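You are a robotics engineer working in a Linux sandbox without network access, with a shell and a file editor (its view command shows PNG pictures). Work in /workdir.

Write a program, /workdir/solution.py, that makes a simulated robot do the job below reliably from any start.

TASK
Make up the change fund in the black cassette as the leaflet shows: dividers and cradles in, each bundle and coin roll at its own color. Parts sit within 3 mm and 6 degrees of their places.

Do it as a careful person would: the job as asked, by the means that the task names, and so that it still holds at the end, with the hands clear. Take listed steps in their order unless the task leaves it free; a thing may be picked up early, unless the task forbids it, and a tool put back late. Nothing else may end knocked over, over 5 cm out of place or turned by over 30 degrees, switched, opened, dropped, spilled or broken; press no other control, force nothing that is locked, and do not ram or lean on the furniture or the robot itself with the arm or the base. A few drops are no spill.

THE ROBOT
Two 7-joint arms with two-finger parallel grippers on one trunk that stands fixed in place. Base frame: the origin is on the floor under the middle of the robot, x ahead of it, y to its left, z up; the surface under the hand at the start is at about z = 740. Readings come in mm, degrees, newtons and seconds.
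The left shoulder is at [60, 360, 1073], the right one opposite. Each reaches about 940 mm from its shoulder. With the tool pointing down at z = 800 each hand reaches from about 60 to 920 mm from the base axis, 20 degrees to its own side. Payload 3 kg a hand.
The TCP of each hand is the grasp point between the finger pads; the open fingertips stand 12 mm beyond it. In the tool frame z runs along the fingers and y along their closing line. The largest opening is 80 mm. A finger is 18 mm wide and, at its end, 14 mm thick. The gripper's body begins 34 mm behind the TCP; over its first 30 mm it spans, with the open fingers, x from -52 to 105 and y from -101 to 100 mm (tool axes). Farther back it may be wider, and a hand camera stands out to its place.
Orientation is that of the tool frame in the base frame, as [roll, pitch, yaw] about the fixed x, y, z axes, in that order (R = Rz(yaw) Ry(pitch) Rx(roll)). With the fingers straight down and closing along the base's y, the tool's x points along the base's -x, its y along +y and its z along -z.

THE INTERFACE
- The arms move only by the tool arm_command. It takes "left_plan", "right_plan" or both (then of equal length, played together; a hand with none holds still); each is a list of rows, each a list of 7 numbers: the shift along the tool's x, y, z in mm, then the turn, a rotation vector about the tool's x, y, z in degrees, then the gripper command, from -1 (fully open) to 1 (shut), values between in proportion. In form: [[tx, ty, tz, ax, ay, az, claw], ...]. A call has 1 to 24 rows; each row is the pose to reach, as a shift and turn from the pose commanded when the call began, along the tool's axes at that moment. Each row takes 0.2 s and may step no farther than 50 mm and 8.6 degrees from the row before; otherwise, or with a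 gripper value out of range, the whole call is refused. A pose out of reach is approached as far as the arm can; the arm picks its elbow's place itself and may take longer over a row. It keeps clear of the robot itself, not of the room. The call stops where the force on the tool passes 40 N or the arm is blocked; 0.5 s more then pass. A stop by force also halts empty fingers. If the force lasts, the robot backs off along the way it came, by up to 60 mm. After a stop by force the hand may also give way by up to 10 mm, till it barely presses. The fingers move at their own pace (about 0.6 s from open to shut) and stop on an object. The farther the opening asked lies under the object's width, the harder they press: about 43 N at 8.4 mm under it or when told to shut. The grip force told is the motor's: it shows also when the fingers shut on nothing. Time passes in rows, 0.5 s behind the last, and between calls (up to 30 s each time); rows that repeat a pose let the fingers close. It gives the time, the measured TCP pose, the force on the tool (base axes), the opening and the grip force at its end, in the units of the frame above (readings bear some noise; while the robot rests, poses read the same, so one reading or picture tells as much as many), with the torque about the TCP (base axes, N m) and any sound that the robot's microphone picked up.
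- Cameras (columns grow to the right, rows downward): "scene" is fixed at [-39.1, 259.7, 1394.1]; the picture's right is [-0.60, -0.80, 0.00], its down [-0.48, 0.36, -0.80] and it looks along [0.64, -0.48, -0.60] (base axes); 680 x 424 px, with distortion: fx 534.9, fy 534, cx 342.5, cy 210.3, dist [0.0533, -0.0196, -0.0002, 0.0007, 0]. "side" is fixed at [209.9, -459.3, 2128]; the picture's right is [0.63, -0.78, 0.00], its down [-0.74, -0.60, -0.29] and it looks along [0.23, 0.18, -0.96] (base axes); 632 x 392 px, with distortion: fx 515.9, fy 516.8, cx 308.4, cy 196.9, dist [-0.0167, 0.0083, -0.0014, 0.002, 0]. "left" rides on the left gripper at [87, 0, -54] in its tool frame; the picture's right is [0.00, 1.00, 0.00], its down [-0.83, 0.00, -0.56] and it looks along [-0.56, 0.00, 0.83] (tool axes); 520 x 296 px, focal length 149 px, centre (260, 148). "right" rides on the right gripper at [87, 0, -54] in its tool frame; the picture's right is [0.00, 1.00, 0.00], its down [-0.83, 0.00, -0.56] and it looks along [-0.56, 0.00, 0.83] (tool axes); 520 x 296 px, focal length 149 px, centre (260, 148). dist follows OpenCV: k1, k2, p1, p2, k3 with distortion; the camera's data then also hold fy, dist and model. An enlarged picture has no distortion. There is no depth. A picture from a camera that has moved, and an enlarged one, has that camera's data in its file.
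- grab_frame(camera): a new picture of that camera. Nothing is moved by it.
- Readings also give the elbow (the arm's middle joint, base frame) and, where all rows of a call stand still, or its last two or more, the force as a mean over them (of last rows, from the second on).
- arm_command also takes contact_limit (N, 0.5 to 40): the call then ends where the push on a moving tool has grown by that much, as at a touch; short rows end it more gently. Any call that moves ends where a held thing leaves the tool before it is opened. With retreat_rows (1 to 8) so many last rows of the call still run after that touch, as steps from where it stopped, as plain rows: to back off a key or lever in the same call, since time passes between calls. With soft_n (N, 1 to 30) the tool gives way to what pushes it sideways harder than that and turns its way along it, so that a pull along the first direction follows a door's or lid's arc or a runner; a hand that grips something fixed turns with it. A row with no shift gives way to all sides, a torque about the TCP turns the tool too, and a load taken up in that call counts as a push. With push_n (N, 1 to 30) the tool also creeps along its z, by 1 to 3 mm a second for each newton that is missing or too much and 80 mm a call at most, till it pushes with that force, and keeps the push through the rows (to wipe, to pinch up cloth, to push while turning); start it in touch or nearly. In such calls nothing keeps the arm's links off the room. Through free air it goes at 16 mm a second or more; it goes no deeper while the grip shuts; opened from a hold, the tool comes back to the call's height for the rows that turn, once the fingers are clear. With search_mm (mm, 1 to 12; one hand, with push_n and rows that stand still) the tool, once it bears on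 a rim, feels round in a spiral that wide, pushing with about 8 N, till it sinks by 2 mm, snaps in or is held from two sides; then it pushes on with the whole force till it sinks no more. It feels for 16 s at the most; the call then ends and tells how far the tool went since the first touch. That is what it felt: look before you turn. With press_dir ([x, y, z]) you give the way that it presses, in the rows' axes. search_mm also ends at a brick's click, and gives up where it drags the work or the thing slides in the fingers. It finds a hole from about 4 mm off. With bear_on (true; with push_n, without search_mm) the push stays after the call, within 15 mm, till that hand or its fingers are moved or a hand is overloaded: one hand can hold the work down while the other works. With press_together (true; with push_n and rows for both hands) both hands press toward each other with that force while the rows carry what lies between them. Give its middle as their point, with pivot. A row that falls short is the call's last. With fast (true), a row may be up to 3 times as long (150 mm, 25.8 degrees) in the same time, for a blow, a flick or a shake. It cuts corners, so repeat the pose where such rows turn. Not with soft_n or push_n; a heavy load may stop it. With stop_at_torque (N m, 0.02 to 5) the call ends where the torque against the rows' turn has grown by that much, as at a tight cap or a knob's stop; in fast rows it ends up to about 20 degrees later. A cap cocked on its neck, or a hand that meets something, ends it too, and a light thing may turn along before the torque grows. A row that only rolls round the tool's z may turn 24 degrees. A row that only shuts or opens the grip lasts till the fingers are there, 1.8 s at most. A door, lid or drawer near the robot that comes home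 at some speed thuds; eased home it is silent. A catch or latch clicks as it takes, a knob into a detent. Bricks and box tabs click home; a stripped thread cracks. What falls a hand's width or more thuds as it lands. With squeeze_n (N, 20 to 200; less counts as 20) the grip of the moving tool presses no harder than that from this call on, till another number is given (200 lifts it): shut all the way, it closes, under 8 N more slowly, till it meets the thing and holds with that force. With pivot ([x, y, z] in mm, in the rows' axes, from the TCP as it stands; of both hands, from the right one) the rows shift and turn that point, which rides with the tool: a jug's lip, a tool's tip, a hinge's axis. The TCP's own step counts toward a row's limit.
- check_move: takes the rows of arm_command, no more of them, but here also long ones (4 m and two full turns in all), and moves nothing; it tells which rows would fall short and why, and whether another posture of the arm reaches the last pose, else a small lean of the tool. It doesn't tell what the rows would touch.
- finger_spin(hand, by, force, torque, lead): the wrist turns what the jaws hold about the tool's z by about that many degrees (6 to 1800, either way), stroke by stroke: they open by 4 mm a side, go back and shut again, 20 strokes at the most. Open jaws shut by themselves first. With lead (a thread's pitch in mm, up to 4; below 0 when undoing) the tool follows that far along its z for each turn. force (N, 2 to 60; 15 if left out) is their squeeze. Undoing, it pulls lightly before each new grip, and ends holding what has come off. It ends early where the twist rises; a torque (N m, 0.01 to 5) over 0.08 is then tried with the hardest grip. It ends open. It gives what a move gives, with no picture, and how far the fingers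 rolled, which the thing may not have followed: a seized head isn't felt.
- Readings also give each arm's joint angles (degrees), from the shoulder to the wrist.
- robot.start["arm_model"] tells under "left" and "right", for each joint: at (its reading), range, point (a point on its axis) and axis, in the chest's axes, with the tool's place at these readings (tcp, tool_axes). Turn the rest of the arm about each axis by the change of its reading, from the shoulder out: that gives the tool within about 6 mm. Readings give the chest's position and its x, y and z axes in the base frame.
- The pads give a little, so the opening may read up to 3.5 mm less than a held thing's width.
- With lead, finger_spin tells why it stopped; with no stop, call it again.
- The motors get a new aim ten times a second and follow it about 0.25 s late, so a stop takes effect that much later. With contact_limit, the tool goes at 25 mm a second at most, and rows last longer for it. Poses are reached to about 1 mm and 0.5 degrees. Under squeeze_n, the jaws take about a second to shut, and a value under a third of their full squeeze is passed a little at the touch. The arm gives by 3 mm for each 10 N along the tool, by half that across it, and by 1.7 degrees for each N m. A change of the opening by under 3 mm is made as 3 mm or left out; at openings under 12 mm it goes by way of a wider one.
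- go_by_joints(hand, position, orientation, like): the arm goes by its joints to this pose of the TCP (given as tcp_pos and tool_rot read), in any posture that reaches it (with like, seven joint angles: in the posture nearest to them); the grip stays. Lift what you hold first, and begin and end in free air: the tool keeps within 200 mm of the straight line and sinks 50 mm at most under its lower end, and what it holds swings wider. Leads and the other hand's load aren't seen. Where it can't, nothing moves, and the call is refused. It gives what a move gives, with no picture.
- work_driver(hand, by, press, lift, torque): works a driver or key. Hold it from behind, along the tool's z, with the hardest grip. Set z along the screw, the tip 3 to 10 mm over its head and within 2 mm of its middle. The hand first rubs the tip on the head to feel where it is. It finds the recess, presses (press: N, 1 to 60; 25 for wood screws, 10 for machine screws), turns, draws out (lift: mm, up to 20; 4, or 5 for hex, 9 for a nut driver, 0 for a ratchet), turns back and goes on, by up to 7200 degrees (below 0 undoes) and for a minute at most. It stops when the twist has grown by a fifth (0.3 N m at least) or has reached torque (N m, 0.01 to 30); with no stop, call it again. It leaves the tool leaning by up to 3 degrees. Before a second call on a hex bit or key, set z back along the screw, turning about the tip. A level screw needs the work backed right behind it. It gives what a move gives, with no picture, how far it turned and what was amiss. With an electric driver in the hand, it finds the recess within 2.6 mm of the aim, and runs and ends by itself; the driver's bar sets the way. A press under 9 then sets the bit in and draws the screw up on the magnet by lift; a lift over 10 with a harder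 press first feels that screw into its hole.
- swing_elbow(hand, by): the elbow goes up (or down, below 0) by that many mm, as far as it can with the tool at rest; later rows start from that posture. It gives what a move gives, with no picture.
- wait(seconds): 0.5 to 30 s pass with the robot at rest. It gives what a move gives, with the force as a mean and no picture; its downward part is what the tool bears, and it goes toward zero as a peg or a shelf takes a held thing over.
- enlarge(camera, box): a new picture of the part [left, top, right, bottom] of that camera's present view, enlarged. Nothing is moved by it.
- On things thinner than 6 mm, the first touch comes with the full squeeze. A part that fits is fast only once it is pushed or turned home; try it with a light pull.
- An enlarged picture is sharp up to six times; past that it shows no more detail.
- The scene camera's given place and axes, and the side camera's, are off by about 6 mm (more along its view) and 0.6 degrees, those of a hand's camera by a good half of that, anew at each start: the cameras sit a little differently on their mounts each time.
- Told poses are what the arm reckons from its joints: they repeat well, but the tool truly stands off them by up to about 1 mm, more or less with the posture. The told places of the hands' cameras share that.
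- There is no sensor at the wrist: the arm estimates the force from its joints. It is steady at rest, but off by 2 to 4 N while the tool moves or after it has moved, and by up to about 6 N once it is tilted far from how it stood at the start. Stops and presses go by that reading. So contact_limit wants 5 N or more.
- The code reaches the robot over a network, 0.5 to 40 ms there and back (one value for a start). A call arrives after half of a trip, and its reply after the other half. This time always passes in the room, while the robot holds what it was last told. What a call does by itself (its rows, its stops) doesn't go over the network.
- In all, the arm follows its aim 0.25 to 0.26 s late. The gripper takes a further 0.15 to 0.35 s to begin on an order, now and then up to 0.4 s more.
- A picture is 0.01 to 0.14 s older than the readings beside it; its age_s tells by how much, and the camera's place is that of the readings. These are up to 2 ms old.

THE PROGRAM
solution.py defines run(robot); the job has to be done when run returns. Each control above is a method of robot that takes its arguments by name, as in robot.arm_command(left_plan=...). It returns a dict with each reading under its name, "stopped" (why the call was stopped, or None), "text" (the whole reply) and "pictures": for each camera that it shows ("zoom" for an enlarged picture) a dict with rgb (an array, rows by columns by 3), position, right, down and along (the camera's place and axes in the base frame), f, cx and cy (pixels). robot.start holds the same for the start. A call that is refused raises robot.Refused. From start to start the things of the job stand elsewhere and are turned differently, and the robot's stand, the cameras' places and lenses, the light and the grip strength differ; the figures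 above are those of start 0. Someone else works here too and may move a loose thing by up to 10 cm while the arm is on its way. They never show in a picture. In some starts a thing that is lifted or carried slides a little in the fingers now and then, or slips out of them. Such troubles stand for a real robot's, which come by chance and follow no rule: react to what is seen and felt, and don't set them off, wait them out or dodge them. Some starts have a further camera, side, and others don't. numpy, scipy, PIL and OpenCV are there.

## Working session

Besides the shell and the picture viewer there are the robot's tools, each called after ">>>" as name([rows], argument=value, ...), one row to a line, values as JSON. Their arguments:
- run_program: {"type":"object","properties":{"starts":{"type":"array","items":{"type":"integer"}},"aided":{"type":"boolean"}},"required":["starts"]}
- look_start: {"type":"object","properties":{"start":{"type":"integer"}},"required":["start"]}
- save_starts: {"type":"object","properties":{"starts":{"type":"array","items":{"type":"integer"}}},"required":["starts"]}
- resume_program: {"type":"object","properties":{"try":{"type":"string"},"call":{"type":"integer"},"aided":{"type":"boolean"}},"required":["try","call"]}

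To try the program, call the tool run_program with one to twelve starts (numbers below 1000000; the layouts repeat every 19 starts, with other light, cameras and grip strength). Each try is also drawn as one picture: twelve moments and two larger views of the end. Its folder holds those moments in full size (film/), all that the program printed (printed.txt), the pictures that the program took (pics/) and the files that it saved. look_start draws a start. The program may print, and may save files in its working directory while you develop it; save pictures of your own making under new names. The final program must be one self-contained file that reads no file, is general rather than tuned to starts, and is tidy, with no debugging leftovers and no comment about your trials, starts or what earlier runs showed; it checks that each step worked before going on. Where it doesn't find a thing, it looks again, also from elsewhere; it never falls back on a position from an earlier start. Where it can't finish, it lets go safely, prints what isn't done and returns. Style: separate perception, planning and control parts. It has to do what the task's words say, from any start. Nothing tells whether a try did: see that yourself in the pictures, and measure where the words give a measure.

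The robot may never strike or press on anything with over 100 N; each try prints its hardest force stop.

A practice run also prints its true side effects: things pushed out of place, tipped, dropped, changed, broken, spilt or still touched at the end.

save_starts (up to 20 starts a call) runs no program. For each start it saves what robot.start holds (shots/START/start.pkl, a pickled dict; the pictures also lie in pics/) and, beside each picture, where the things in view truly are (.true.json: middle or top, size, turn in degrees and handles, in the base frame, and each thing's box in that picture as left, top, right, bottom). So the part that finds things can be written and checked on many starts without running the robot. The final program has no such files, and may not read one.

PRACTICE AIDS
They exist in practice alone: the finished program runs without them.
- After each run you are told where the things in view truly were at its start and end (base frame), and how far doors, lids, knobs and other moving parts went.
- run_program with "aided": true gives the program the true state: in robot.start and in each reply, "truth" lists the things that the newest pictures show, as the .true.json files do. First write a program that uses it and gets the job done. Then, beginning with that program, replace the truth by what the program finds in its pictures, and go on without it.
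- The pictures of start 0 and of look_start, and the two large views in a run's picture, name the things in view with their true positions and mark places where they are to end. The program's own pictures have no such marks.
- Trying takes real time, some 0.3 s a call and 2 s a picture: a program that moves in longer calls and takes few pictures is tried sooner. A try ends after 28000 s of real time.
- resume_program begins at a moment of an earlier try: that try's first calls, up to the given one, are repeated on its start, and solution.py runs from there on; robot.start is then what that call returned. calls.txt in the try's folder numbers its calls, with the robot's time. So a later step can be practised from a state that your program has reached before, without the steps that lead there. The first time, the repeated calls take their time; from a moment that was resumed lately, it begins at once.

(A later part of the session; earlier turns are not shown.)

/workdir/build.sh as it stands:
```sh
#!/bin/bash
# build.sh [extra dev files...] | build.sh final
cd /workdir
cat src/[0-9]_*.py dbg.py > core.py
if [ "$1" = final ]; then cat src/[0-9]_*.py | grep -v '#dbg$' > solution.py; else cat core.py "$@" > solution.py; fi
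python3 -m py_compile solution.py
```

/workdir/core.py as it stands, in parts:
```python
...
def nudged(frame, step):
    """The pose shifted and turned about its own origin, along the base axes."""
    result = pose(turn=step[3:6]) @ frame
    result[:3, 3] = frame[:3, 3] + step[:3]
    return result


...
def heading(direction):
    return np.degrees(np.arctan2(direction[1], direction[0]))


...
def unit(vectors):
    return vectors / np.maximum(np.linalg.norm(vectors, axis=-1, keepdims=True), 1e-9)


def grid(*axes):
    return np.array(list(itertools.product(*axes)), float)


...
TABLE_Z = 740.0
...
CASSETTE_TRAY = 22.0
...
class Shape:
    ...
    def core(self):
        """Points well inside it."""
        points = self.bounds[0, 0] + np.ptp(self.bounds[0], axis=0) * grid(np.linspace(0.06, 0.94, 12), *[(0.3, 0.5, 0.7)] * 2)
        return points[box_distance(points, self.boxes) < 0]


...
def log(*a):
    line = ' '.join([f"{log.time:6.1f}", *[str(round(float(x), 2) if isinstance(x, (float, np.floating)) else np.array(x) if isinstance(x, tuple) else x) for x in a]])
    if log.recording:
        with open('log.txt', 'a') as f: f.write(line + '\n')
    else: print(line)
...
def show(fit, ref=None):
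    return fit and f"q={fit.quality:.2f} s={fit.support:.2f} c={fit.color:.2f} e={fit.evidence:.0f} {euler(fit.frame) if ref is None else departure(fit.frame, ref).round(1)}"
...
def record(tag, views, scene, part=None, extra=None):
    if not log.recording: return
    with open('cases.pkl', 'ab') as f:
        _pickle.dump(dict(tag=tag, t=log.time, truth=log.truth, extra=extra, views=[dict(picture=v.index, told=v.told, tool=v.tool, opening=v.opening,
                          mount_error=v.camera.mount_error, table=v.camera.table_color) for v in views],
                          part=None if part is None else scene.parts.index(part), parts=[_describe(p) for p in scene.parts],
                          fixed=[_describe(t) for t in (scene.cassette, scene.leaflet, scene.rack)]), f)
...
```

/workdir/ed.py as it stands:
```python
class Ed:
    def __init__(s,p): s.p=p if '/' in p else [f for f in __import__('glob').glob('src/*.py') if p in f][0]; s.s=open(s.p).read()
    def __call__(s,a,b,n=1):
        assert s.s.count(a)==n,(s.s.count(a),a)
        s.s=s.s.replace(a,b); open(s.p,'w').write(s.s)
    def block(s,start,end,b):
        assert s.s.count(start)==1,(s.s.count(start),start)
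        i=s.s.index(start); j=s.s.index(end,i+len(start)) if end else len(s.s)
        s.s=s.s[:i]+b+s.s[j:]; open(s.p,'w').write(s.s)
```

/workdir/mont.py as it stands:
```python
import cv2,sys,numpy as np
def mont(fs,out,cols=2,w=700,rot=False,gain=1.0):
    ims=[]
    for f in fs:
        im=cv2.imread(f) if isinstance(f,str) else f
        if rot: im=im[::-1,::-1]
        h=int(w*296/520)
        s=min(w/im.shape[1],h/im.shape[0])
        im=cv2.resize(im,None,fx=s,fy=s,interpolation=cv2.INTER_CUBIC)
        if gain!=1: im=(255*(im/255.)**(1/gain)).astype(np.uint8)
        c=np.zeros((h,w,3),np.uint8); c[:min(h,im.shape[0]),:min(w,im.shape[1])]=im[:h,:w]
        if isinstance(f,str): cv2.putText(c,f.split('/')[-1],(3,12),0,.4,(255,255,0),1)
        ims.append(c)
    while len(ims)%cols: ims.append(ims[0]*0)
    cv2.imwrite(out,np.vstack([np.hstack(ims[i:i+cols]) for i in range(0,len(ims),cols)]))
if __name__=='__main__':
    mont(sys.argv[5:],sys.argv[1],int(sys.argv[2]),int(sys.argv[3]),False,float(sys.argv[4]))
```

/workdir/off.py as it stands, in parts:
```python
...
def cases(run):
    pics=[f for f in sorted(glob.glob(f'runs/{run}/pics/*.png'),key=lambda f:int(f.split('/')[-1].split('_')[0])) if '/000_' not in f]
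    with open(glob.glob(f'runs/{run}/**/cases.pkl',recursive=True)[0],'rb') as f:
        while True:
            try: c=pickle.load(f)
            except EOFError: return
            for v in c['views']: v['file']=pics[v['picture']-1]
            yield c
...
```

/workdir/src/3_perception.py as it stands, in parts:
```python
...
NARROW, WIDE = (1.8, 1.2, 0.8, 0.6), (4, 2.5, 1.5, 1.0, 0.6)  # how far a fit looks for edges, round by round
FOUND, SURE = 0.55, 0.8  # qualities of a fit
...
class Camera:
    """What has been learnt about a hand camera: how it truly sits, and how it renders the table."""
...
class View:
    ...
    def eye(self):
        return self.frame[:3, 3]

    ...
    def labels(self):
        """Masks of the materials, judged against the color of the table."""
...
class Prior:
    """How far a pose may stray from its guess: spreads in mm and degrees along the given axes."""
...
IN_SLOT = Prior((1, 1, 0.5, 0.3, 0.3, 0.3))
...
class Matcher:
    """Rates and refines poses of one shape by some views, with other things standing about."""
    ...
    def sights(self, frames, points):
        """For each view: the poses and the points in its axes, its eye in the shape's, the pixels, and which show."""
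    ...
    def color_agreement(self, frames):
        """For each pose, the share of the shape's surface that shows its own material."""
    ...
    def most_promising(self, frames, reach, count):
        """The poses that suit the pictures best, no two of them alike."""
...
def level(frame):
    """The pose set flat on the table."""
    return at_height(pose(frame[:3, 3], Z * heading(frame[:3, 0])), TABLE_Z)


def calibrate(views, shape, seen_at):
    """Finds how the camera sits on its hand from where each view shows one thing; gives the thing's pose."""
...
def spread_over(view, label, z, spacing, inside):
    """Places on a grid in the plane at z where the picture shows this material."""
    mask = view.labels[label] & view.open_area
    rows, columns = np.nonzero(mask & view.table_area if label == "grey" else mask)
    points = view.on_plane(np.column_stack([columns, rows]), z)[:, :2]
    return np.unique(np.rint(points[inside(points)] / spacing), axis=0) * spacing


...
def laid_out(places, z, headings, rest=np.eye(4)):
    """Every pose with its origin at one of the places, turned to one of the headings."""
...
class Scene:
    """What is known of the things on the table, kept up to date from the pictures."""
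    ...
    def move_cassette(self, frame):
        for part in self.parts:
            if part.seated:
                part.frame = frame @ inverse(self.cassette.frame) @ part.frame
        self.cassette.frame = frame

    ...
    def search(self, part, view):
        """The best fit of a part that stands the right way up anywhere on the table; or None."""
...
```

```bash
cd /workdir && python3 odd.py 015_start14 | head -60; grep -E "calibrated|leaflet" runs/015_start14/log.txt
```

```text
##### runs/015_start14
   65.5 survey blue roll q=0.83 c=0.87 [803.9 -414.6 756. 0. -0.1 1. ] ERR [-2.1 6.4 -0. ] yaw -84 tilt 90
   65.5 survey red roll q=0.96 c=0.96 [814. -313.8 754.8 0. -0.1 -5.2] ERR [-1. 4.2 -0.2] yaw 90 tilt 90
65.5 == divider
   87.1 cassette q=0.86 c=1.00 [3.7 -3.9 -1.5 0. 0.1 -0. ]
102.4 == divider
   128.9 sunk [-0.1 0.26 29.09 0.13 -0.22 0.06]
171.7 == orange cradle
   180.7 track orange cradle q=0.89 c=1.00 [-0. -2.5 -0. -0.7 -0.3 0.2] ERR [-3.9 0.9 1.4] yaw 90 tilt 0
   191.1 cassette q=0.71 c=0.89 [-3.9 3.4 2. 0.1 -0.1 0. ]
   193.3 in hand 0.95 [0.4 1.8 -0.3 0.1 0. -0.8] ERR [-3.2 3.3 2.5] yaw -90 tilt 0
   201.7 track orange cradle q=0.96 c=1.00 [-0. 0.2 -0. 0.2 0.2 -0.1] ERR [-3.7 3.5 2. ] yaw 90 tilt 0
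201.7 == green cradle
   206.2 track green cradle q=0.89 c=1.00 [-0.8 -0.3 1.2 -0. -0.1 -0.1] ERR [-3.6 1.3 1.6] yaw -90 tilt 0
   218.9 in hand 0.93 [0.3 1.5 -0.3 -0. -0.1 -0.9] ERR [-4.1 2.6 1.5] yaw -90 tilt 0
   227.3 track green cradle q=0.92 c=1.00 [0.2 0.2 -0.2 0.1 -0.1 0.1] ERR [-3.8 3.2 1.7] yaw -90 tilt 0
227.3 == blue cradle
   231.2 track blue cradle q=0.85 c=1.00 [-0.5 -0.9 0.6 -0.1 -0.6 -0.3] ERR [-3.5 2.4 1.8] yaw 90 tilt 0
   240.8 in hand 0.95 [0.3 1.6 0.2 0. -0.1 -0.9] ERR [-3.6 3. 1.8] yaw 90 tilt 0
   249.7 track blue cradle q=0.92 c=1.00 [-0.3 0.4 0. -0.1 0.2 0. ] ERR [-3.7 3.2 1.7] yaw 90 tilt 0
249.7 == red cradle
   253.4 track red cradle q=0.90 c=1.00 [-0.4 0.1 1.6 -0. -0.1 -0.1] ERR [-3.2 2.3 1.6] yaw 90 tilt 0
   265.4 in hand 0.91 [0.3 1.7 0.2 0. 0.1 -1.1] ERR [-3.9 2.7 1.4] yaw -90 tilt 0
   275.2 track red cradle q=0.91 c=1.00 [-0.1 -0. 0.1 0.2 -0.3 -0.1] ERR [-3.8 2.4 1.8] yaw -90 tilt 0
275.2 == orange roll
   279.4 track orange roll q=0.98 c=1.00 [-3.7 0.5 2.8 -0.5 0.5 0.8] ERR [-4. 2.9 3. ] yaw -90 tilt 90
   289.7 in hand 0.86 [0.1 1.9 -0.4 0. -0.2 0.1] ERR [-5. 3.1 2.5] yaw -90 tilt 91
   298.2 track orange roll q=0.96 c=1.00 [-0.1 -0.9 0.8 -0.1 0.8 0. ] ERR [-4.5 2.8 3.8] yaw -90 tilt 90
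298.2 == green roll
   302.0 track green roll q=0.94 c=0.89 [-3.1 2. 2.8 0.1 0.5 0.8] ERR [-3.9 3. 3. ] yaw -90 tilt 90
   312.1 in hand 0.76 [0.3 1.5 -0.2 -0. -0.2 0.1] ERR [-5.1 2.5 2.8] yaw 90 tilt 91
   321.2 track green roll q=0.96 c=0.89 [-0.1 0.5 0.7 -0.4 0.8 -0. ] ERR [-4.9 3.3 3.6] yaw -90 tilt 90
321.2 == blue roll
   326.1 track blue roll q=0.90 c=0.94 [0.8 0.3 0.9 -0.1 -0.4 -5.6] ERR [-2.3 2.7 0.9] yaw -90 tilt 90
   338.0 in hand 0.89 [2. 1.5 -1.5 0. 0.8 0.1] ERR [-5.2 2.7 3. ] yaw -90 tilt 89
   346.4 track blue roll q=0.97 c=0.95 [-0.2 -0.8 1.3 -0.1 1. -0.1] ERR [-4.9 3.3 3.7] yaw -90 tilt 90
346.4 == red roll
   349.9 track red roll q=0.97 c=1.00 [-1.8 4.6 2.6 -0.2 0.7 0.3] ERR [-3.7 2.8 2.4] yaw -90 tilt 90
   352.9 track red roll q=0.96 c=1.00 [-0.3 0.1 0.6 0. 0.1 0. ] ERR [-4.1 3. 3. ] yaw -90 tilt 90
   363.3 in hand 0.81 [0.1 1.6 0.4 -0. -0.3 -0.1] ERR [-4.9 2.4 2.4] yaw 90 tilt 91
   372.2 track red roll q=0.94 c=1.00 [-0.3 0.4 0.4 -0.3 1. -0. ] ERR [-5. 2.9 3.3] yaw 90 tilt 90
372.2 == blue bundle
   399.5 sunk [1.01 -0.43 14.4 0.04 -0.04 -0.15]
   404.7 in hand 0.94 [-0.9 -0.9 -0.7 -0.3 13.6 -0.1] ERR [1.1 -1.1 -0. ] yaw 0 tilt 13
   410.4 sunk [-0.37 -0.19 15.69 -0.05 0.07 0.07]
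   413.6 cassette q=0.32 c=0.61 [-0.5 -0.6 -3.3 0.1 0. -0.4]
   415.3 in hand 0.7 [1.5 -0.5 4. -0. 14.1 -0.1] ERR [-0.7 0.1 -3.2] yaw 0 tilt 14
   421.4 sunk [-0.41 -0.46 11.71 -0.24 -0.09 0.01]
   425.4 cassette q=0.65 c=0.73 [8.7 -0.1 -3.8 -0.1 0.1 0.2]
   426.5 SETBACK it does not seem to sit right
   440.8 way up [409]
   440.8 way up [429]
   440.8 explored blue bundle q=0.73 c=0.98 [714.2 41. 799.6 179.6 13.9 -0.2] ERR [0.2 -1. 1.6] yaw -0 tilt 14
   464.3 way up [354]
   464.3 examined blue bundle [714. 41.2 799.2 0. 13.8 -0.1] ERR [-0. -0.8 1.2] yaw -0 tilt 14
   479.1 cassette q=0.75 c=0.74 [-5.3 -3.2 2.3 0.1 0. -0.3]
546.4 == purple bundle
   591.9 track orange cradle q=0.51 c=1.00 [-1.4 -1.6 -0.6 0.5 -2.4 0.1] ERR [-1.5 -2.6 -0.4] yaw 90 tilt 0
   591.9 RECHECK orange cradle [0.52 0.26]
   591.9 track green cradle q=0.52 c=0.96 [-0.3 0.1 -2.6 1. 0.5 -0.1] ERR [-0.3 -0.1 -2.5] yaw -90 tilt 0
  27.6 calibrated [724.89 -80.41 739.85   0.     0.1    0.04] [-2.06 -0.31 -1.38  0.08 -0.16  0.3 ]
  32.6 leaflet q=0.92 s=0.92 c=0.97 e=166 [ 901.  -160.1  741.1   -0.4   32.6   -0.7]
  60.2 calibrated [721.49 -76.72 741.73   0.03  -0.02   0.  ] [ 4.23 -5.07 -8.56  0.23 -0.03 -0.06]Traceback (most recent call last):
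  File "/workdir/odd.py", line 25, in <module>
    print('  ',l[:150])
    ~~~~~^^^^^^^^^^^^^^
BrokenPipeError: [Errno 32] Broken pipe
```

```bash
cd /workdir && grep -h calibrated runs/01[45]_start*/log.txt | cut -c1-130 | head -40; awk '$1<62' runs/015_start14/log.txt | grep -E "locate|stop|astray" | cut -c1-160; ls runs/015_start14/pics | grep png | head -24 | tr '\n' ' '
```

```text
  21.6 calibrated [ 624.88 -229.53  739.07    0.05    0.07    0.04] [ 0.13 -0.16 -1.34  0.16  0.33  0.15]
  55.7 calibrated [ 623.7  -228.81  739.19    0.13    0.24   -0.1 ] [ 0.88 -1.62  3.8  -0.43  0.27  0.1 ]
  25.3 calibrated [ 774.77 -229.94  740.53   -0.01   -0.13   -0.11] [-0.96  0.16  0.92 -0.14 -0.06  0.05]
  56.7 calibrated [ 775.89 -229.86  740.27    0.07   -0.09    0.05] [ 0.45  2.72  3.08 -0.47 -0.16 -0.06]
  22.3 calibrated [ 624.45 -129.68  738.79    0.07    0.03   -0.01] [-1.75 -0.54 -2.64  0.03  0.1   0.05]
  54.1 calibrated [ 624.96 -129.58  739.55   -0.01    0.03    0.14] [ 3.55  0.02  1.32  0.11  0.16 -0.34]
  22.0 calibrated [ 625.59 -229.75  739.6     0.01    0.02    0.02] [-2.47 -1.41  5.93  0.05 -0.39 -0.17]
  54.2 calibrated [ 624.63 -229.17  739.3     0.1     0.01    0.03] [ 1.56 -0.   -1.82  0.36  0.32 -0.04]
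  26.3 calibrated [724.81 -80.72 739.85  -0.01   0.03  -0.16] [-2.14  0.93 -4.71 -0.09  0.07  0.33]
  58.6 calibrated [724.74 -80.78 739.36  -0.01   0.06  -0.09] [-1.73 -3.26  4.11  0.44  0.17  0.08]
  27.6 calibrated [ 724.32 -180.24  739.5    -0.03    0.11   -0.26] [-1.21 -2.28  5.08  0.22  0.21  0.  ]
  61.5 calibrated [ 724.78 -180.16  738.83    0.08    0.1    -0.04] [-0.42  2.31 -0.97  0.37 -0.15 -0.14]
  24.3 calibrated [624.29 -30.29 739.25   0.04   0.09   0.06] [ 2.21 -0.6  -7.66  0.06  0.34  0.26]
  56.8 calibrated [625.32 -30.16 739.49  -0.    -0.05   0.3 ] [-2.09 -0.49  1.42  0.27  0.44  0.22]
  24.4 calibrated [674.45 -80.11 739.4    0.06   0.04   0.04] [ 2.42  0.4  -0.21  0.26 -0.2  -0.28]
  58.1 calibrated [674.64 -79.82 739.01   0.04   0.03   0.09] [ 0.61 -0.98  1.39  0.16  0.19  0.05]
  32.5 calibrated [ 624.68 -251.99  739.85   -0.2    -0.12 -179.66] [-2.8  -0.58 -9.17 -0.08 -0.26  0.01]
  59.5 calibrated [ 624.91 -130.48  739.25   -0.04    0.05    0.  ] [ 0.18 -1.16 -0.53  0.17  0.1  -0.36]
  22.7 calibrated [ 624.82 -180.27  739.15   -0.02    0.05    0.01] [-2.4  -3.49 -3.66 -0.04  0.24  0.38]
  61.0 calibrated [ 625.44 -180.55  739.73   -0.03    0.02    0.15] [ 1.19 -0.72 -3.53  0.24 -0.07  0.17]
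  25.0 calibrated [675.11 -79.67 740.     0.04   0.     0.02] [ 2.86  0.34 -1.14  0.28 -0.05 -0.11]
  58.9 calibrated [675.3  -81.07 739.67   0.06   0.05  -0.03] [ 0.36 -2.81  1.02  0.18  0.51 -0.19]
  27.6 calibrated [724.89 -80.41 739.85   0.     0.1    0.04] [-2.06 -0.31 -1.38  0.08 -0.16  0.3 ]
  60.2 calibrated [721.49 -76.72 741.73   0.03  -0.02   0.  ] [ 4.23 -5.07 -8.56  0.23 -0.03 -0.06]
  23.6 calibrated [ 675.07 -130.32  739.57   -0.04    0.05   -0.03] [-0.33 -1.24 -4.87 -0.03 -0.37 -0.16]
  55.1 calibrated [ 675.34 -129.91  739.96    0.02   -0.06    0.11] [-0.78 -2.06 -3.03  0.37  0.11 -0.23]
  24.3 calibrated [624.56 -78.8  738.74   0.23   0.06   0.05] [ 1.57  0.84 -4.82  0.1   0.14  0.08]
  55.5 calibrated [624.87 -79.5  739.37   0.14   0.06   0.24] [ 0.87 -1.26  2.31 -0.09 -0.07  0.21]
  23.7 calibrated [674.54 -79.96 739.36  -0.01   0.04   0.06] [-1.48  1.23  4.68 -0.05 -0.16  0.06]
  59.0 calibrated [674.63 -80.31 738.87  -0.02   0.03   0.13] [ 1.05  0.57  7.19 -0.16  0.54 -0.  ]
  24.6 calibrated [675.26 -79.02 739.07   0.05   0.08   0.07] [-0.11 -4.47 -0.87  0.32 -0.03  0.13]
  55.8 calibrated [674.52 -79.46 739.53   0.12   0.09   0.09] [ 3.98 -0.6   3.23  0.43  0.1  -0.38]
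  23.3 calibrated [ 674.81 -130.43  739.4    -0.01    0.05   -0.12] [-2.17  0.06 -1.28  0.45  0.    0.06]
  64.2 calibrated [ 675.59 -130.32  739.61    0.03   -0.04   -0.24] [ 1.63 -2.49 11.09 -0.02  0.05 -0.01]
  22.5 calibrated [ 624.79 -179.99  739.34    0.04    0.08   -0.  ] [ 0.75 -3.71 -0.03  0.23 -0.12  0.2 ]
  53.0 calibrated [ 625.46 -179.65  739.37    0.07   -0.05    0.12] [-0.46  3.45 -1.86  0.44 -0.   -0.02]
   6.1   locate cassette q=0.92 s=0.92 c=1.00 e=469 [725.4 -76.8 741.3   0.1  -0.    0.4]
  10.1   locate cassette q=0.88 s=0.88 c=1.00 e=498 [726.2 -77.8 739.9  -0.1  -0.2   0.4]
  14.7   locate cassette q=0.82 s=0.83 c=0.79 e=522 [728.  -80.  739.4  -0.1   0.1   0.3]
  19.5   locate cassette q=0.50 s=0.50 c=0.87 e=25 [727.2 -71.5 738.5   0.    0.1   0.3]
  23.7   locate cassette q=0.83 s=0.83 c=0.91 e=628 [725.3 -77.4 739.3   0.    0.    0.4]
  27.6   locate cassette q=0.78 s=0.78 c=0.88 e=582 [726.6 -77.9 739.2  -0.1   0.    0.4]
  45.9   locate cassette q=0.92 s=0.92 c=1.00 e=540 [731.2 -81.6 739.3   0.1  -0.5  -0. ]
  50.6   locate cassette q=0.57 s=0.57 c=0.90 e=95 [730.1 -69.2 738.5   0.2   0.1  -0. ]
  55.6   locate cassette q=0.73 s=0.87 c=0.64 e=592 [730.2 -79.9 735.8   0.2  -0.2  -0. ]
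  60.2   locate cassette q=0.88 s=0.88 c=0.83 e=720 [729.8 -83.2 737.8   0.   -0.3  -0. ]
000_left.png 000_right.png 000_scene.png 000_side.png 005_left.png 009_left.png 012_zoom.png 016_zoom.png 020_zoom.png 023_zoom.png 027_left.png 030_left.png 035_right.png 039_zoom.png 043_zoom.png 046_zoom.png 050_right.png 055_zoom.png 065_left.png 068_zoom.png 078_left.png 081_zoom.png 084_zoom.png 088_zoom.png 
```

```bash
cd /workdir && awk '$1<62' runs/015_start11/log.txt | grep -E "locate|stop|astray|leaflet|survey" | cut -c1-150; grep -h "locate cassette" runs/01[45]_start*/log.txt | awk '$1<70' | sed 's/.*q=\([0-9.]*\).*/\1/' | sort | head -20 | tr '\n' ' '; cat dev.py | head -40
```

```text
   5.1   locate cassette q=0.92 s=0.92 c=1.00 e=471 [ 629.4 -126.6  732.7    0.3    0.2    0.5]
   9.2   locate cassette q=0.66 s=0.71 c=0.73 e=331 [ 631.  -247.2  735.1    0.4   -0.3 -179.4]
  13.9   locate cassette q=0.65 s=0.68 c=0.74 e=361 [ 630.7 -254.1  732.6    0.     0.1 -179.5]
  19.0   locate cassette q=0.40 s=0.42 c=0.76 e=-15 [ 640.4 -250.4  736.5    0.2    0.7 -179.6]
  23.4   locate cassette q=0.57 s=0.64 c=0.70 e=315 [ 628.5 -246.7  732.2   -0.1   -0.3 -179.5]
  27.4   locate cassette q=0.50 s=0.56 c=0.69 e=195 [ 630.8 -248.   732.8    0.    -0.1 -179.6]
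  32.5   locate cassette q=0.65 s=0.67 c=0.77 e=343 [ 631.2 -254.3  732.7    0.3    0.2 -179.5]
  37.8 leaflet q=0.95 s=0.95 c=1.00 e=143 [ 853.  -207.8  742.2    0.9   30.5    5.5]
  45.5   locate cassette q=0.94 s=0.94 c=1.00 e=617 [ 627.4 -130.9  740.9    0.2   -0.4   -0.4]
  50.1   locate cassette q=0.94 s=0.94 c=0.94 e=798 [ 626.6 -129.2  739.8    0.2    0.    -0.4]
  54.9   locate cassette q=0.89 s=0.89 c=1.00 e=640 [ 627.  -130.6  739.    -0.1   -0.    -0.4]
  59.5   locate cassette q=0.90 s=0.90 c=0.97 e=752 [ 626.5 -131.6  740.3    0.    -0.2   -0.3]
0.17 0.17 0.37 0.40 0.40 0.40 0.50 0.50 0.51 0.57 0.57 0.59 0.61 0.65 0.65 0.65 0.66 0.69 0.69 0.70 import cv2,json,numpy as np,glob
def load(f):
    c=json.load(open(f[:-4]+'.json'))
    for k in('position','right','down','along'): c[k]=np.array(c[k])
    c['rgb']=cv2.imread(f)[:,:,::-1].copy(); return c
def ortho(c,O,ex,ey,xr,yr,s,grid=10,gain=1.3):
    xs=np.arange(xr[0],xr[1],1/s); ys=np.arange(yr[0],yr[1],1/s)
    X,Y=np.meshgrid(xs,ys)
    P=np.array(O,float)+X[...,None]*np.array(ex,float)+Y[...,None]*np.array(ey,float)-c['position']
    z=P@c['along']; u=c['cx']+c['f']*(P@c['right'])/z; v=c['cy']+c['f']*(P@c['down'])/z
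    im=cv2.remap(c['rgb'][:,:,::-1].copy(),(u-.5).astype('f'),(v-.5).astype('f'),cv2.INTER_CUBIC)
    im=(255*(im/255.)**(1/gain)).astype(np.uint8)
    if grid:
        for x in np.arange(np.ceil(xr[0]/grid)*grid,xr[1],grid):
            i=int((x-xr[0])*s); im[::4,i]=(0,255,255); cv2.putText(im,'%d'%x,(i+1,10),0,.33,(0,255,255),1)
        for y in np.arange(np.ceil(yr[0]/grid)*grid,yr[1],grid):
            i=int((y-yr[0])*s); im[i,::4]=(0,255,255); cv2.putText(im,'%d'%y,(0,i+10),0,.33,(0,255,255),1)
    return im
```

```bash
cd /workdir && W=150 awk '$1>=372 && $1<=720' runs/015_start14/log.txt | grep -v -E "settle|opening [0-9.]+ [0-9.]+ \[|way up" | sed -e 's/the force on the tool changed by as much.*miss/contact/' -e 's/  */ /g' -e 's/\[ /[/g' -e 's/ s=[0-9.]*//' | cut -c1-150 | head -100
```

```text
 372.2 track red roll q=0.94 c=1.00 e=102 [-0.3 0.4 0.4 -0.3 1. -0. ] ERR [-5. 2.9 3.3] yaw 90 tilt 90
 372.2 result red roll [1.68 0.9 ]
 372.2 == blue bundle
 372.2 pick left [0. 0. 29.] [0. 0. -1.] cost 0.0 opening 22.8
 381.4 track blue bundle q=0.94 c=1.00 e=173 [0.2 -0.1 0.6 0.1 0.4 0. ] ERR [0.6 -0.2 0. ] yaw 0 tilt 0
 392.2 locate cassette q=0.52 c=0.74 e=127 [725.3 -81.1 739.3 -0.2 0. 0. ]
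 392.2 cassette q=0.36 c=0.71 e=-29 [0.2 -0.2 1.3 -0. 0.2 0.5]
 394.4 in hand 0.93 [0.1 -0.8 -0.1 -0.2 0.4 0. ] ERR [0.5 -1. -0.3] yaw 0 tilt 0
 399.5 stop: stopped in row 17 (left hand): contact [-1.12 -0.47 -17.39 -0.04 -0.04 0.15] F [0.8 -2.5 2. ] op 10.3
 399.5 sunk [1.01 -0.43 14.4 0.04 -0.04 -0.15]
 402.6 locate cassette q=0.47 c=0.70 e=93 [725.3 -81.2 739.4 -0.5 -0. 0.1]
 402.6 cassette q=0.24 c=0.89 e=-119 [1.3 -0.5 -0.6 -0. 0. -0.2]
 404.7 in hand 0.94 [-0.9 -0.9 -0.7 -0.3 13.6 -0.1] ERR [1.1 -1.1 -0. ] yaw 0 tilt 13
 410.4 stop: stopped in row 17 (left hand): contact [-4.15 -0.26 -18.22 0.03 0.07 -0.08] F [2.5 -3.3 1.2] op 10.6
 410.4 sunk [-0.37 -0.19 15.69 -0.05 0.07 0.07]
 413.6 locate cassette q=0.31 c=0.71 e=-66 [671.9 -184.8 739.4 -0.3 -0. -95.4]
 413.6 cassette q=0.32 c=0.61 e=-13 [-0.5 -0.6 -3.3 0.1 0. -0.4]
 415.3 in hand 0.7 [1.5 -0.5 4. -0. 14.1 -0.1] ERR [-0.7 0.1 -3.2] yaw 0 tilt 14
 421.4 stop: stopped in row 18 (left hand): contact [-6.56 -0.45 -13.17 0.2 -0.09 -0.13] F [1.6 -2.7 0.7] op 10.6
 421.4 sunk [-0.41 -0.46 11.71 -0.24 -0.09 0.01]
 425.4 cassette q=0.65 c=0.73 e=43 [8.7 -0.1 -3.8 -0.1 0.1 0.2]
 426.5 track blue bundle q=0.94 c=1.00 e=145 [-5.6 -0.1 4.3 0.3 13.8 -0. ] ERR [1.6 -0.6 0.7] yaw 0 tilt 14
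 426.5 SETBACK it does not seem to sit right
 440.8 explored blue bundle q=0.73 c=0.98 e=429 [714.2 41. 799.6 179.6 13.9 -0.2] ERR [0.2 -1. 1.6] yaw -0 tilt 14
 464.3 track blue bundle q=0.68 c=0.97 e=360 [-0.2 0.2 -0.4 0.4 -0.1 -0. ] ERR [-0. -0.8 1.2] yaw -0 tilt 14
 464.3 examined blue bundle [714. 41.2 799.2 0. 13.8 -0.1] ERR [-0. -0.8 1.2] yaw -0 tilt 14
 464.3 pick left [0. 0. 29.] [0. 0. -1.] cost 0.0 opening 26.8
 469.6 track blue bundle q=0.97 c=1.00 e=189 [1.4 -0.2 -1.4 0.1 0. 0. ] ERR [1.3 -0.9 -0.1] yaw -0 tilt 14
 479.1 locate cassette q=0.55 c=0.76 e=163 [725.2 -80.3 740. -0.1 0.2 0.1]
 479.1 cassette q=0.75 c=0.74 e=173 [-5.3 -3.2 2.3 0.1 0. -0.3]
 481.2 in hand 0.91 [0.6 -0.9 -0.4 -0.2 0.4 0.1] ERR [0.1 -0.4 0. ] yaw -0 tilt 0
 487.0 sunk [0.81 -0.44 -0.27 -0.17 0.39 -0.11]
 491.0 cassette q=0.81 c=1.00 e=224 [0.1 0. 0.2 -0.1 -0. -0. ]
 492.2 track blue bundle q=0.92 c=1.00 e=164 [1. -0.1 0.3 0.2 -0.2 0.1] ERR [0.8 -0.4 0.3] yaw 0 tilt 0
 492.2 result blue bundle [1.59 0.22]
 492.2 == red bundle
 492.2 pick left [0. 0. 29.] [0. 0. -1.] cost 0.0 opening 22.8
 496.1 track red bundle q=0.95 c=1.00 e=174 [1. 0.2 -0. -0. 0.1 -0.1] ERR [0.8 -0.9 -0.1] yaw 0 tilt 0
 506.7 cassette q=0.91 c=0.87 e=289 [0. 0.1 -0.3 0.1 0. 0.1]
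 507.8 in hand 0.97 [-0.7 -0.7 -0.7 -0.3 0.1 0.1] ERR [1.1 -0.7 0.7] yaw -0 tilt 1
 514.0 sunk [1.1 0. 0.54 -0.09 0.09 -0.11]
 518.1 cassette q=0.92 c=0.93 e=300 [0.2 -0.2 0.1 -0. -0. -0. ]
 519.3 track red bundle q=0.89 c=1.00 e=153 [-0.2 0.1 -0.4 0.1 0.1 0.1] ERR [1.1 -0.6 0.3] yaw 0 tilt 0
 519.3 result red bundle [0.67 0.19]
 519.3 == yellow bundle
 519.3 pick left [0. 0. 29.] [0. 0. -1.] cost 0.0 opening 26.8
 523.1 track yellow bundle q=0.92 c=1.00 e=164 [0.2 -0.1 0.2 0. 0.3 -0.1] ERR [1.1 -1.1 0.1] yaw 0 tilt 0
 533.5 cassette q=0.88 c=1.00 e=228 [-0.1 0.2 -0.3 -0. -0. 0. ]
 534.7 in hand 0.97 [0.1 -0.8 0.1 -0.2 -0.2 -0.1] ERR [1.5 -0.2 0.2] yaw 0 tilt 0
 540.9 sunk [0.96 -0.1 0.43 0.17 0.1 0.15]
 545.2 cassette q=0.83 c=0.86 e=213 [-0.1 0. 0.2 0. 0. -0. ]
 546.4 track yellow bundle q=0.93 c=1.00 e=169 [-0.2 0.4 -0.1 -0.2 0.1 -0. ] ERR [1.1 -0.2 0.2] yaw 0 tilt 0
 546.4 result yellow bundle [0.89 0.23]
 546.4 == purple bundle
 546.4 pick left [0. 0. 29.] [0. 0. -1.] cost 0.0 opening 26.8
 550.6 track purple bundle q=0.96 c=1.00 e=176 [0.6 -0. 0.2 -0.1 0.3 -0.1] ERR [0.6 -0.4 0.1] yaw 0 tilt 0
 561.4 cassette q=0.83 c=0.77 e=243 [-0. -0. -0.4 -0. 0. 0. ]
 562.6 in hand 0.97 [-0.2 -0.9 -0.1 -0.3 -0.1 -0. ] ERR [1.2 -0.3 0.4] yaw 0 tilt 0
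 568.5 sunk [1.24 0.34 0.53 0.02 -0. 0.27]
 572.6 cassette q=0.80 c=1.00 e=196 [-0.2 -0.2 0.5 0.1 -0. -0.1]
 573.9 track purple bundle q=0.94 c=1.00 e=152 [-0.5 0.3 0.2 0.1 0.3 0. ] ERR [0. 0. 0.4] yaw 0 tilt 0
 573.9 result purple bundle [1.25 0.47]
 591.9 locate cassette q=0.32 c=0.74 e=-156 [719.3 -80.1 739.5 0. 0.3 -4.5]
 591.9 cassette q=0.45 c=0.92 e=21 [-0.3 0. -1.1 0.3 0. -0. ]
 591.9 track orange cradle q=0.51 c=1.00 e=57 [-1.4 -1.6 -0.6 0.5 -2.4 0.1] ERR [-1.5 -2.6 -0.4] yaw 90 tilt 0
 591.9 RECHECK orange cradle [0.52 0.26]
 591.9 track green cradle q=0.52 c=0.96 e=76 [-0.3 0.1 -2.6 1. 0.5 -0.1] ERR [-0.3 -0.1 -2.5] yaw -90 tilt 0
 591.9 RECHECK green cradle [0.4 0.37]
 591.9 track blue cradle q=0.45 c=0.93 e=6 [-1. -1.7 -3.8 -2.1 -1.6 -0.8] ERR [-1.9 -2.8 -3.8] yaw 89 tilt 0
 591.9 RECHECK blue cradle [0.53 0.25]
 591.9 track red cradle q=0.47 c=0.99 e=29 [-1.8 1. -3.6 3.2 -0.7 0.2] ERR [-1.9 0.2 -3.5] yaw -90 tilt 0
 591.9 RECHECK red cradle [0.58 0.12]
 591.9 track orange roll q=0.51 c=1.00 e=54 [0.2 -1.3 -2.9 0.1 -2.5 -1.7] ERR [-0.6 -1.7 -1. ] yaw 88 tilt 90
 591.9 RECHECK orange roll [1.14 0.84]
 591.9 track green roll q=0.61 c=0.81 e=109 [-0.1 0.3 -1.7 -0.1 -0.9 -0.2] ERR [-1.7 -0.4 0.5] yaw 90 tilt 90
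 591.9 FINAL green roll [1.04 0.14]
 591.9 track blue roll q=0.59 c=0.96 e=98 [-0.6 -1.6 -0.2 0.1 -0.3 0.3] ERR [-2.4 -2.4 1.7] yaw -90 tilt 90
 591.9 FINAL blue roll [2.63 0.73]
 591.9 track red roll q=0.60 c=1.00 e=100 [-0.6 -0.9 -0.4 0.1 -0. 0.5] ERR [-2.3 -1.2 1.5] yaw -90 tilt 90
 591.9 FINAL red roll [1.27 0.88]
 591.9 track blue bundle q=0.71 c=0.97 e=179 [-2.5 6.4 -2.7 -0.3 -0.3 -0.1] ERR [-1.9 5.9 -2.4] yaw -0 tilt 0
 591.9 RECHECK blue bundle [6.39 0.21]
 591.9 track red bundle q=0.84 c=1.00 e=289 [-2. 5.7 -2.7 -0. -0.5 0. ] ERR [-1.3 5.1 -2.3] yaw 0 tilt 0
 591.9 RECHECK red bundle [6.58 0.3 ]
 591.9 track yellow bundle q=0.74 c=1.00 e=332 [-3.6 4.4 -4. -1.2 0.2 0.1] ERR [-2.6 3.9 -3.7] yaw 0 tilt 0
 591.9 RECHECK yellow bundle [6.7 1.23]
 591.9 track purple bundle q=0.59 c=0.97 e=161 [-4.5 1.9 -1.4 1.3 -0.5 -0.2] ERR [-4.4 2. -1. ] yaw 0 tilt 0
 591.9 RECHECK purple bundle [4.66 1.32]
 591.9 == orange cradle
 620.0 explored orange cradle q=0.53 c=0.98 e=125 [772.2 -172.3 762.6 -1. 1.6 179.8] ERR [-1.8 1.7 -2.4] yaw 90 tilt 0
 630.4 survey orange cradle None 
 633.2 survey orange cradle None 
 636.9 survey orange cradle None 
 640.9 survey orange cradle None 
 645.2 survey orange cradle None 
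 649.7 survey orange cradle None 
 658.0 survey orange cradle None 
 660.7 survey orange cradle None 
 664.5 survey orange cradle None 
 668.2 survey orange cradle None 
```

```bash
cd /workdir && python3 - <<'E'
from ed import Ed
r=Ed('perception')
# colour veto
r.block('''    def color_agreement(self, frames):''','''    def edge_agreement''','''    def color_agreement(self, frames):
        """For each pose, the share of the shape's surface that shows its own material; its own color has to show."""
        shape, agreed, shown, facing_most = self.shape, 0, 0, 1e-6
        for view, _, _, eyes, (rows, columns), seen in self.sights(frames, shape.spots):
            facing = np.maximum((unit(eyes[:, None] - shape.spots) * shape.spot_normals).sum(2) - 0.15, 0)
            agrees = [view.labels[label][rows[:, i], columns[:, i]] for i, label in enumerate(shape.spot_labels)]
            agreed += np.stack(agrees, 1) * facing * seen
            shown += facing * seen
            facing_most += facing.sum(1)
        own = np.array(shape.spot_labels) == shape.look
        telling = (agreed[:, own].sum(1) + 0.1) / (shown[:, own].sum(1) + 0.1)
        return np.minimum(agreed.sum(1) / np.maximum(shown.sum(1), 0.35 * facing_most), 2 * telling)

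''')
r.block('''    def locate_cassette(self, view, inside):''','''    def move_cassette''','''    def cassette_near(self, views, guess, prior):
        """The best fit of the cassette near the guess; a camera that is told wrongly shows it shifted or scaled."""
        matcher, guess = self.matcher(views, self.cassette), level(guess)
        steps = grid(*2 * [np.arange(-21, 22, 3)], np.arange(-12, 13, 4), [0], [0], np.arange(-3, 4, 1.5))
        frames = np.array([nudged(guess, step) for step in steps])
        return max(matcher.fits([guess, *matcher.most_promising(frames, 4, 4)], prior), key=lambda fit: fit.evidence)

    def locate_cassette(self, view, guess=None):
        """The cassette's pose as this view shows it, near the guess or else anywhere; or None."""
        prior = Prior((15, 15, 6, 0.7, 0.7, 10))
        fit = None if guess is None else self.cassette_near([view], guess, prior)
        if fit is None or fit.support < CLEAR:
            places = spread_over(view, "dark", TABLE_Z + CASSETTE_TRAY, 8, on_table)
            frames = laid_out(places, TABLE_Z, np.arange(0, 360, 5))
            guesses = Matcher([view], self.cassette.shape).most_promising(frames, 10, 4)
            fit = max((self.cassette_near([view], guess, prior) for guess in guesses), key=lambda fit: fit.evidence, default=None)
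        log("  locate cassette", show(fit))  #dbg
        return fit.frame if fit is not None and fit.support >= CLEAR and fit.color > 0.5 else None

    def track_cassette(self, views):
        """Finds the cassette anew, at its last pose or else near it; tells whether it is there."""
        record("cassette", views, self)  #dbg
        prior = Prior((10, 10, 1.5, 0.2, 0.2, 5))
        fits = self.matcher(views, self.cassette).fits([level(self.cassette.frame)], prior)
        fit = max(fits, key=lambda fit: fit.evidence)
        if fit.support < SURE:
            fit = self.cassette_near(views, self.cassette.frame, prior)
        log("  cassette", show(fit, self.cassette.frame))  #dbg
        if fit.support >= FOUND:
            self.move_cassette(fit.frame)
        return fit.support >= FOUND

''')
r('FOUND, SURE = 0.55, 0.8  # qualities of a fit','FOUND, CLEAR, SURE = 0.55, 0.7, 0.8  # qualities of a fit')
E
./build.sh && cat > cal.py <<'E'
from off import *
import sys,re
def calviews(run):
    cs=[c for c in cases(run) if c['tag']=='search']
    pics=[f for f in sorted(glob.glob(f'runs/{run}/pics/*.png'),key=lambda f:int(f.split('/')[-1].split('_')[0])) if '/000_' not in f]
    n=sum(1 for l in open(f'runs/{run}/log.txt') if 'locate cassette' in l and float(l.split()[0])<70)
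    out={'left':[],'right':[]}; side=None; used={v['picture'] for c in cs for v in c['views']}
    first_track=next(c for c in cases(run) if c['tag']!='search')['views'][0]['picture']
    for i,f in enumerate(pics[:first_track-1]):
        if 'zoom' not in f: side=f.split('_')[-1][:-4]
        if i+1 not in used: out[side].append(f)
    return out
if __name__=='__main__':
  for run in sorted(os.path.basename(r) for a in sys.argv[1:] for r in glob.glob(f'runs/{a}')):
    for side,fs in calviews(run).items():
        cam=Camera(); V=[view(f,cam) for f in fs]
        V=[v for v in V if v.eye[2]<1062 or v is V[0] and side=='left']
        sc=Scene(); views=[];seen=[]; t=time.time(); guess=None; qs=[]
        import core
        core.log=lambda *a:qs.append(re.search(r's=([\d.]+)',a[1] or 's=0').group(1))
        for v in V:
            fr=sc.locate_cassette(v,guess)
            if fr is not None:
                guess=fr
                if v.eye[2]<1062: views.append(v); seen.append(fr)
        fr=calibrate(views,sc.cassette.shape,seen); tr=np.round((fr[:2,3]-(25,20))/50)*50+(25,20)
        sup=[Matcher([v],sc.cassette.shape).fit(fr,IN_SLOT,NARROW).support for v in views]
        print(run,side[0],' '.join(qs),'err',np.r_[fr[:2,3]-tr,fr[2,3]-740,heading(fr[:3,0])].round(1),'sup',np.round(sup,2),f'{time.time()-t:.0f}s')
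E
python3 cal.py '015_start*' > v/cal15.txt 2>&1 & python3 cal.py '014_start*' > v/cal14.txt 2>&1; wait; cat v/cal14.txt v/cal15.txt
```

```text
014_start0 l 0.95 0.91 0.86 0.88 0.85 err [-0.1  0.5 -0.9  0. ] sup [0.85 0.86 0.86 0.83] 4s
Traceback (most recent call last):
  File "/workdir/cal.py", line 16, in <module>
    cam=Camera(); V=[view(f,cam) for f in fs]
                     ~~~~^^^^^^^
  File "/workdir/off.py", line 7, in view
    c=dev.load(f); v=View(c,cam,np.eye(4),op); v.tool=v.told@inverse(MOUNT)
                     ~~~~^^^^^^^^^^^^^^^^^^^^
  File "/workdir/core.py", line 504, in __init__
    self.index = log.pictures  #dbg
                 ^^^^^^^^^^^^
AttributeError: 'function' object has no attribute 'pictures'
015_start1 l 0.95 0.93 0.87 0.78 0.82 err [-0.7 -0.3 -0.7  0.1] sup [0.9  0.87 0.78 0.82] 5s
Traceback (most recent call last):
  File "/workdir/cal.py", line 16, in <module>
    cam=Camera(); V=[view(f,cam) for f in fs]
                     ~~~~^^^^^^^
  File "/workdir/off.py", line 7, in view
    c=dev.load(f); v=View(c,cam,np.eye(4),op); v.tool=v.told@inverse(MOUNT)
                     ~~~~^^^^^^^^^^^^^^^^^^^^
  File "/workdir/core.py", line 504, in __init__
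    self.index = log.pictures  #dbg
                 ^^^^^^^^^^^^
AttributeError: 'function' object has no attribute 'pictures'
```

```bash
cd /workdir && sed -i "s/^        core.log=lambda.*/        core.log=lambda *a:qs.append(re.search(r's=([\\\\d.]+)',a[1] or 's=0').group(1)); core.log.pictures=0/" cal.py && (python3 cal.py '015_start*' > v/cal15.txt 2>&1 & python3 cal.py '014_start*' > v/cal14.txt 2>&1; wait); cat v/cal14.txt v/cal15.txt
```

```text
014_start0 l 0.95 0.91 0.86 0.88 0.85 err [-0.1  0.5 -0.9  0. ] sup [0.85 0.86 0.86 0.83] 5s
014_start0 r 0.94 0.94 0.89 0.90 err [-1.3  1.2 -0.8 -0.1] sup [0.91 0.94 0.89 0.9 ] 5s
014_start15 l 0.93 0.88 0.89 0.76 0.86 0.86 err [ 0.4  0.2 -0.7  0.1] sup [0.87 0.85 0.75 0.86 0.86] 5s
014_start15 r 0.90 0.95 0.89 0.89 err [0.9 0.1 0.3 0. ] sup [0.85 0.95 0.88 0.88] 5s
014_start3 l 0.93 0.92 0.87 0.90 0.85 err [-0.5  0.3 -1.2 -0. ] sup [0.9  0.88 0.9  0.85] 5s
014_start3 r 0.93 0.91 0.89 0.88 err [-0.   0.4 -0.4  0.1] sup [0.88 0.91 0.89 0.87] 5s
014_start5 l 0.93 0.93 0.89 0.92 0.86 err [ 0.5  0.2 -0.4 -0. ] sup [0.9  0.89 0.87 0.85] 5s
014_start5 r 0.94 0.92 0.88 0.88 err [-0.4  0.8 -0.7  0. ] sup [0.92 0.92 0.88 0.87] 4s
014_start6 l 0.94 0.91 0.89 0.91 0.86 0.92 err [-0.2 -0.8  0.  -0.1] sup [0.84 0.89 0.91 0.83 0.92] 6s
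014_start6 r 0.89 0.95 0.89 0.90 err [-0.3 -0.8 -0.6 -0.1] sup [0.86 0.95 0.89 0.9 ] 5s
014_start8 l 0.89 0.91 0.84 0.81 0.81 0.92 err [-0.7 -0.4 -0.4 -0.1] sup [0.88 0.85 0.82 0.81 0.92] 6s
014_start8 r 0.93 0.90 0.81 0.83 err [-0.2 -0.2 -1.2 -0. ] sup [0.92 0.9  0.81 0.83] 5s
015_start1 l 0.95 0.93 0.87 0.78 0.82 err [-0.7 -0.3 -0.7  0.1] sup [0.9  0.87 0.78 0.82] 6s
015_start1 r 0.91 0.88 0.78 0.84 err [ 0.3 -0.2 -0.5  0.3] sup [0.9  0.88 0.78 0.83] 5s
015_start10 l 0.91 0.90 0.86 0.87 0.83 err [-0.5 -0.1 -0.6  0. ] sup [0.89 0.86 0.87 0.82] 5s
015_start10 r 0.92 0.94 0.88 0.87 err [-0.4  0.2 -1.   0.1] sup [0.89 0.94 0.88 0.87] 5s
015_start11 l 0.93 0.89 0.87 0.91 0.89 0.84 0.86 err [-0.5  0.1 -1.2  0.1] sup [0.87 0.87 0.91 0.88 0.81 0.86] 6s
015_start11 r 0.94 0.95 0.89 0.89 err [-0.1 -0.5 -0.8  0. ] sup [0.93 0.95 0.89 0.89] 5s
015_start12 l 0.90 0.90 0.86 0.92 0.86 err [-0.2 -0.3 -0.8  0. ] sup [0.86 0.86 0.92 0.85] 5s
015_start12 r 0.91 0.92 0.89 0.89 0.88 err [ 0.5 -0.6 -0.9  0.1] sup [0.88 0.92 0.89 0.89 0.88] 6s
015_start13 l 0.95 0.87 0.89 0.92 0.85 err [0.1 0.3 0.  0. ] sup [0.86 0.88 0.92 0.85] 5s
015_start13 r 0.91 0.86 0.88 0.88 err [ 0.3 -1.1 -0.3 -0. ] sup [0.87 0.86 0.88 0.87] 5s
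015_start14 l 0.92 0.88 0.83 0.89 0.83 0.79 err [-0.2 -0.4 -0.3 -0. ] sup [0.88 0.83 0.89 0.82 0.78] 6s
015_start14 r 0.89 0.86 0.86 0.88 err [-0.2  1.   0.  -0.1] sup [0.85 0.86 0.87 0.88] 5s
015_start16 l 0.91 0.89 0.87 0.91 0.83 err [ 0.1 -0.3 -0.4 -0. ] sup [0.86 0.87 0.91 0.83] 5s
015_start16 r 0.86 0.90 0.87 0.89 err [ 0.3  0.1 -0.   0.1] sup [0.85 0.9  0.87 0.89] 4s
015_start17 l 0.94 0.91 0.89 0.81 0.83 err [-0.4  1.2 -1.3  0. ] sup [0.88 0.89 0.81 0.83] 4s
015_start17 r 0.93 0.93 0.85 0.86 err [-0.1  0.5 -0.6  0.2] sup [0.89 0.93 0.85 0.86] 4s
015_start2 l 0.93 0.93 0.87 0.89 0.87 err [-0.5  0.  -0.6  0.1] sup [0.9  0.87 0.88 0.85] 5s
015_start2 r 0.91 0.92 0.89 0.90 err [-0.4 -0.3 -1.1  0.1] sup [0.86 0.92 0.89 0.88] 4s
015_start4 l 0.96 0.91 0.89 0.90 0.84 err [ 0.3  1.  -0.9  0.1] sup [0.89 0.89 0.9  0.83] 5s
015_start4 r 0.91 0.92 0.87 0.90 err [-0.5  0.5 -0.5  0.1] sup [0.87 0.92 0.87 0.9 ] 4s
015_start7 l 0.90 0.91 0.85 0.88 0.80 err [-0.2 -0.4 -0.6 -0.1] sup [0.9  0.85 0.87 0.8 ] 5s
015_start7 r 0.91 0.95 0.89 0.84 0.89 0.95 err [ 0.4 -0.5 -0.3 -0.1] sup [0.84 0.95 0.89 0.89 0.88 0.95] 5s
015_start9 l 0.91 0.88 0.87 0.93 0.85 err [-0.2  0.  -0.7 -0. ] sup [0.83 0.87 0.93 0.83] 4s
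015_start9 r 0.91 0.94 0.88 0.88 err [ 0.5  0.4 -0.6  0.1] sup [0.88 0.94 0.88 0.88] 4s
```

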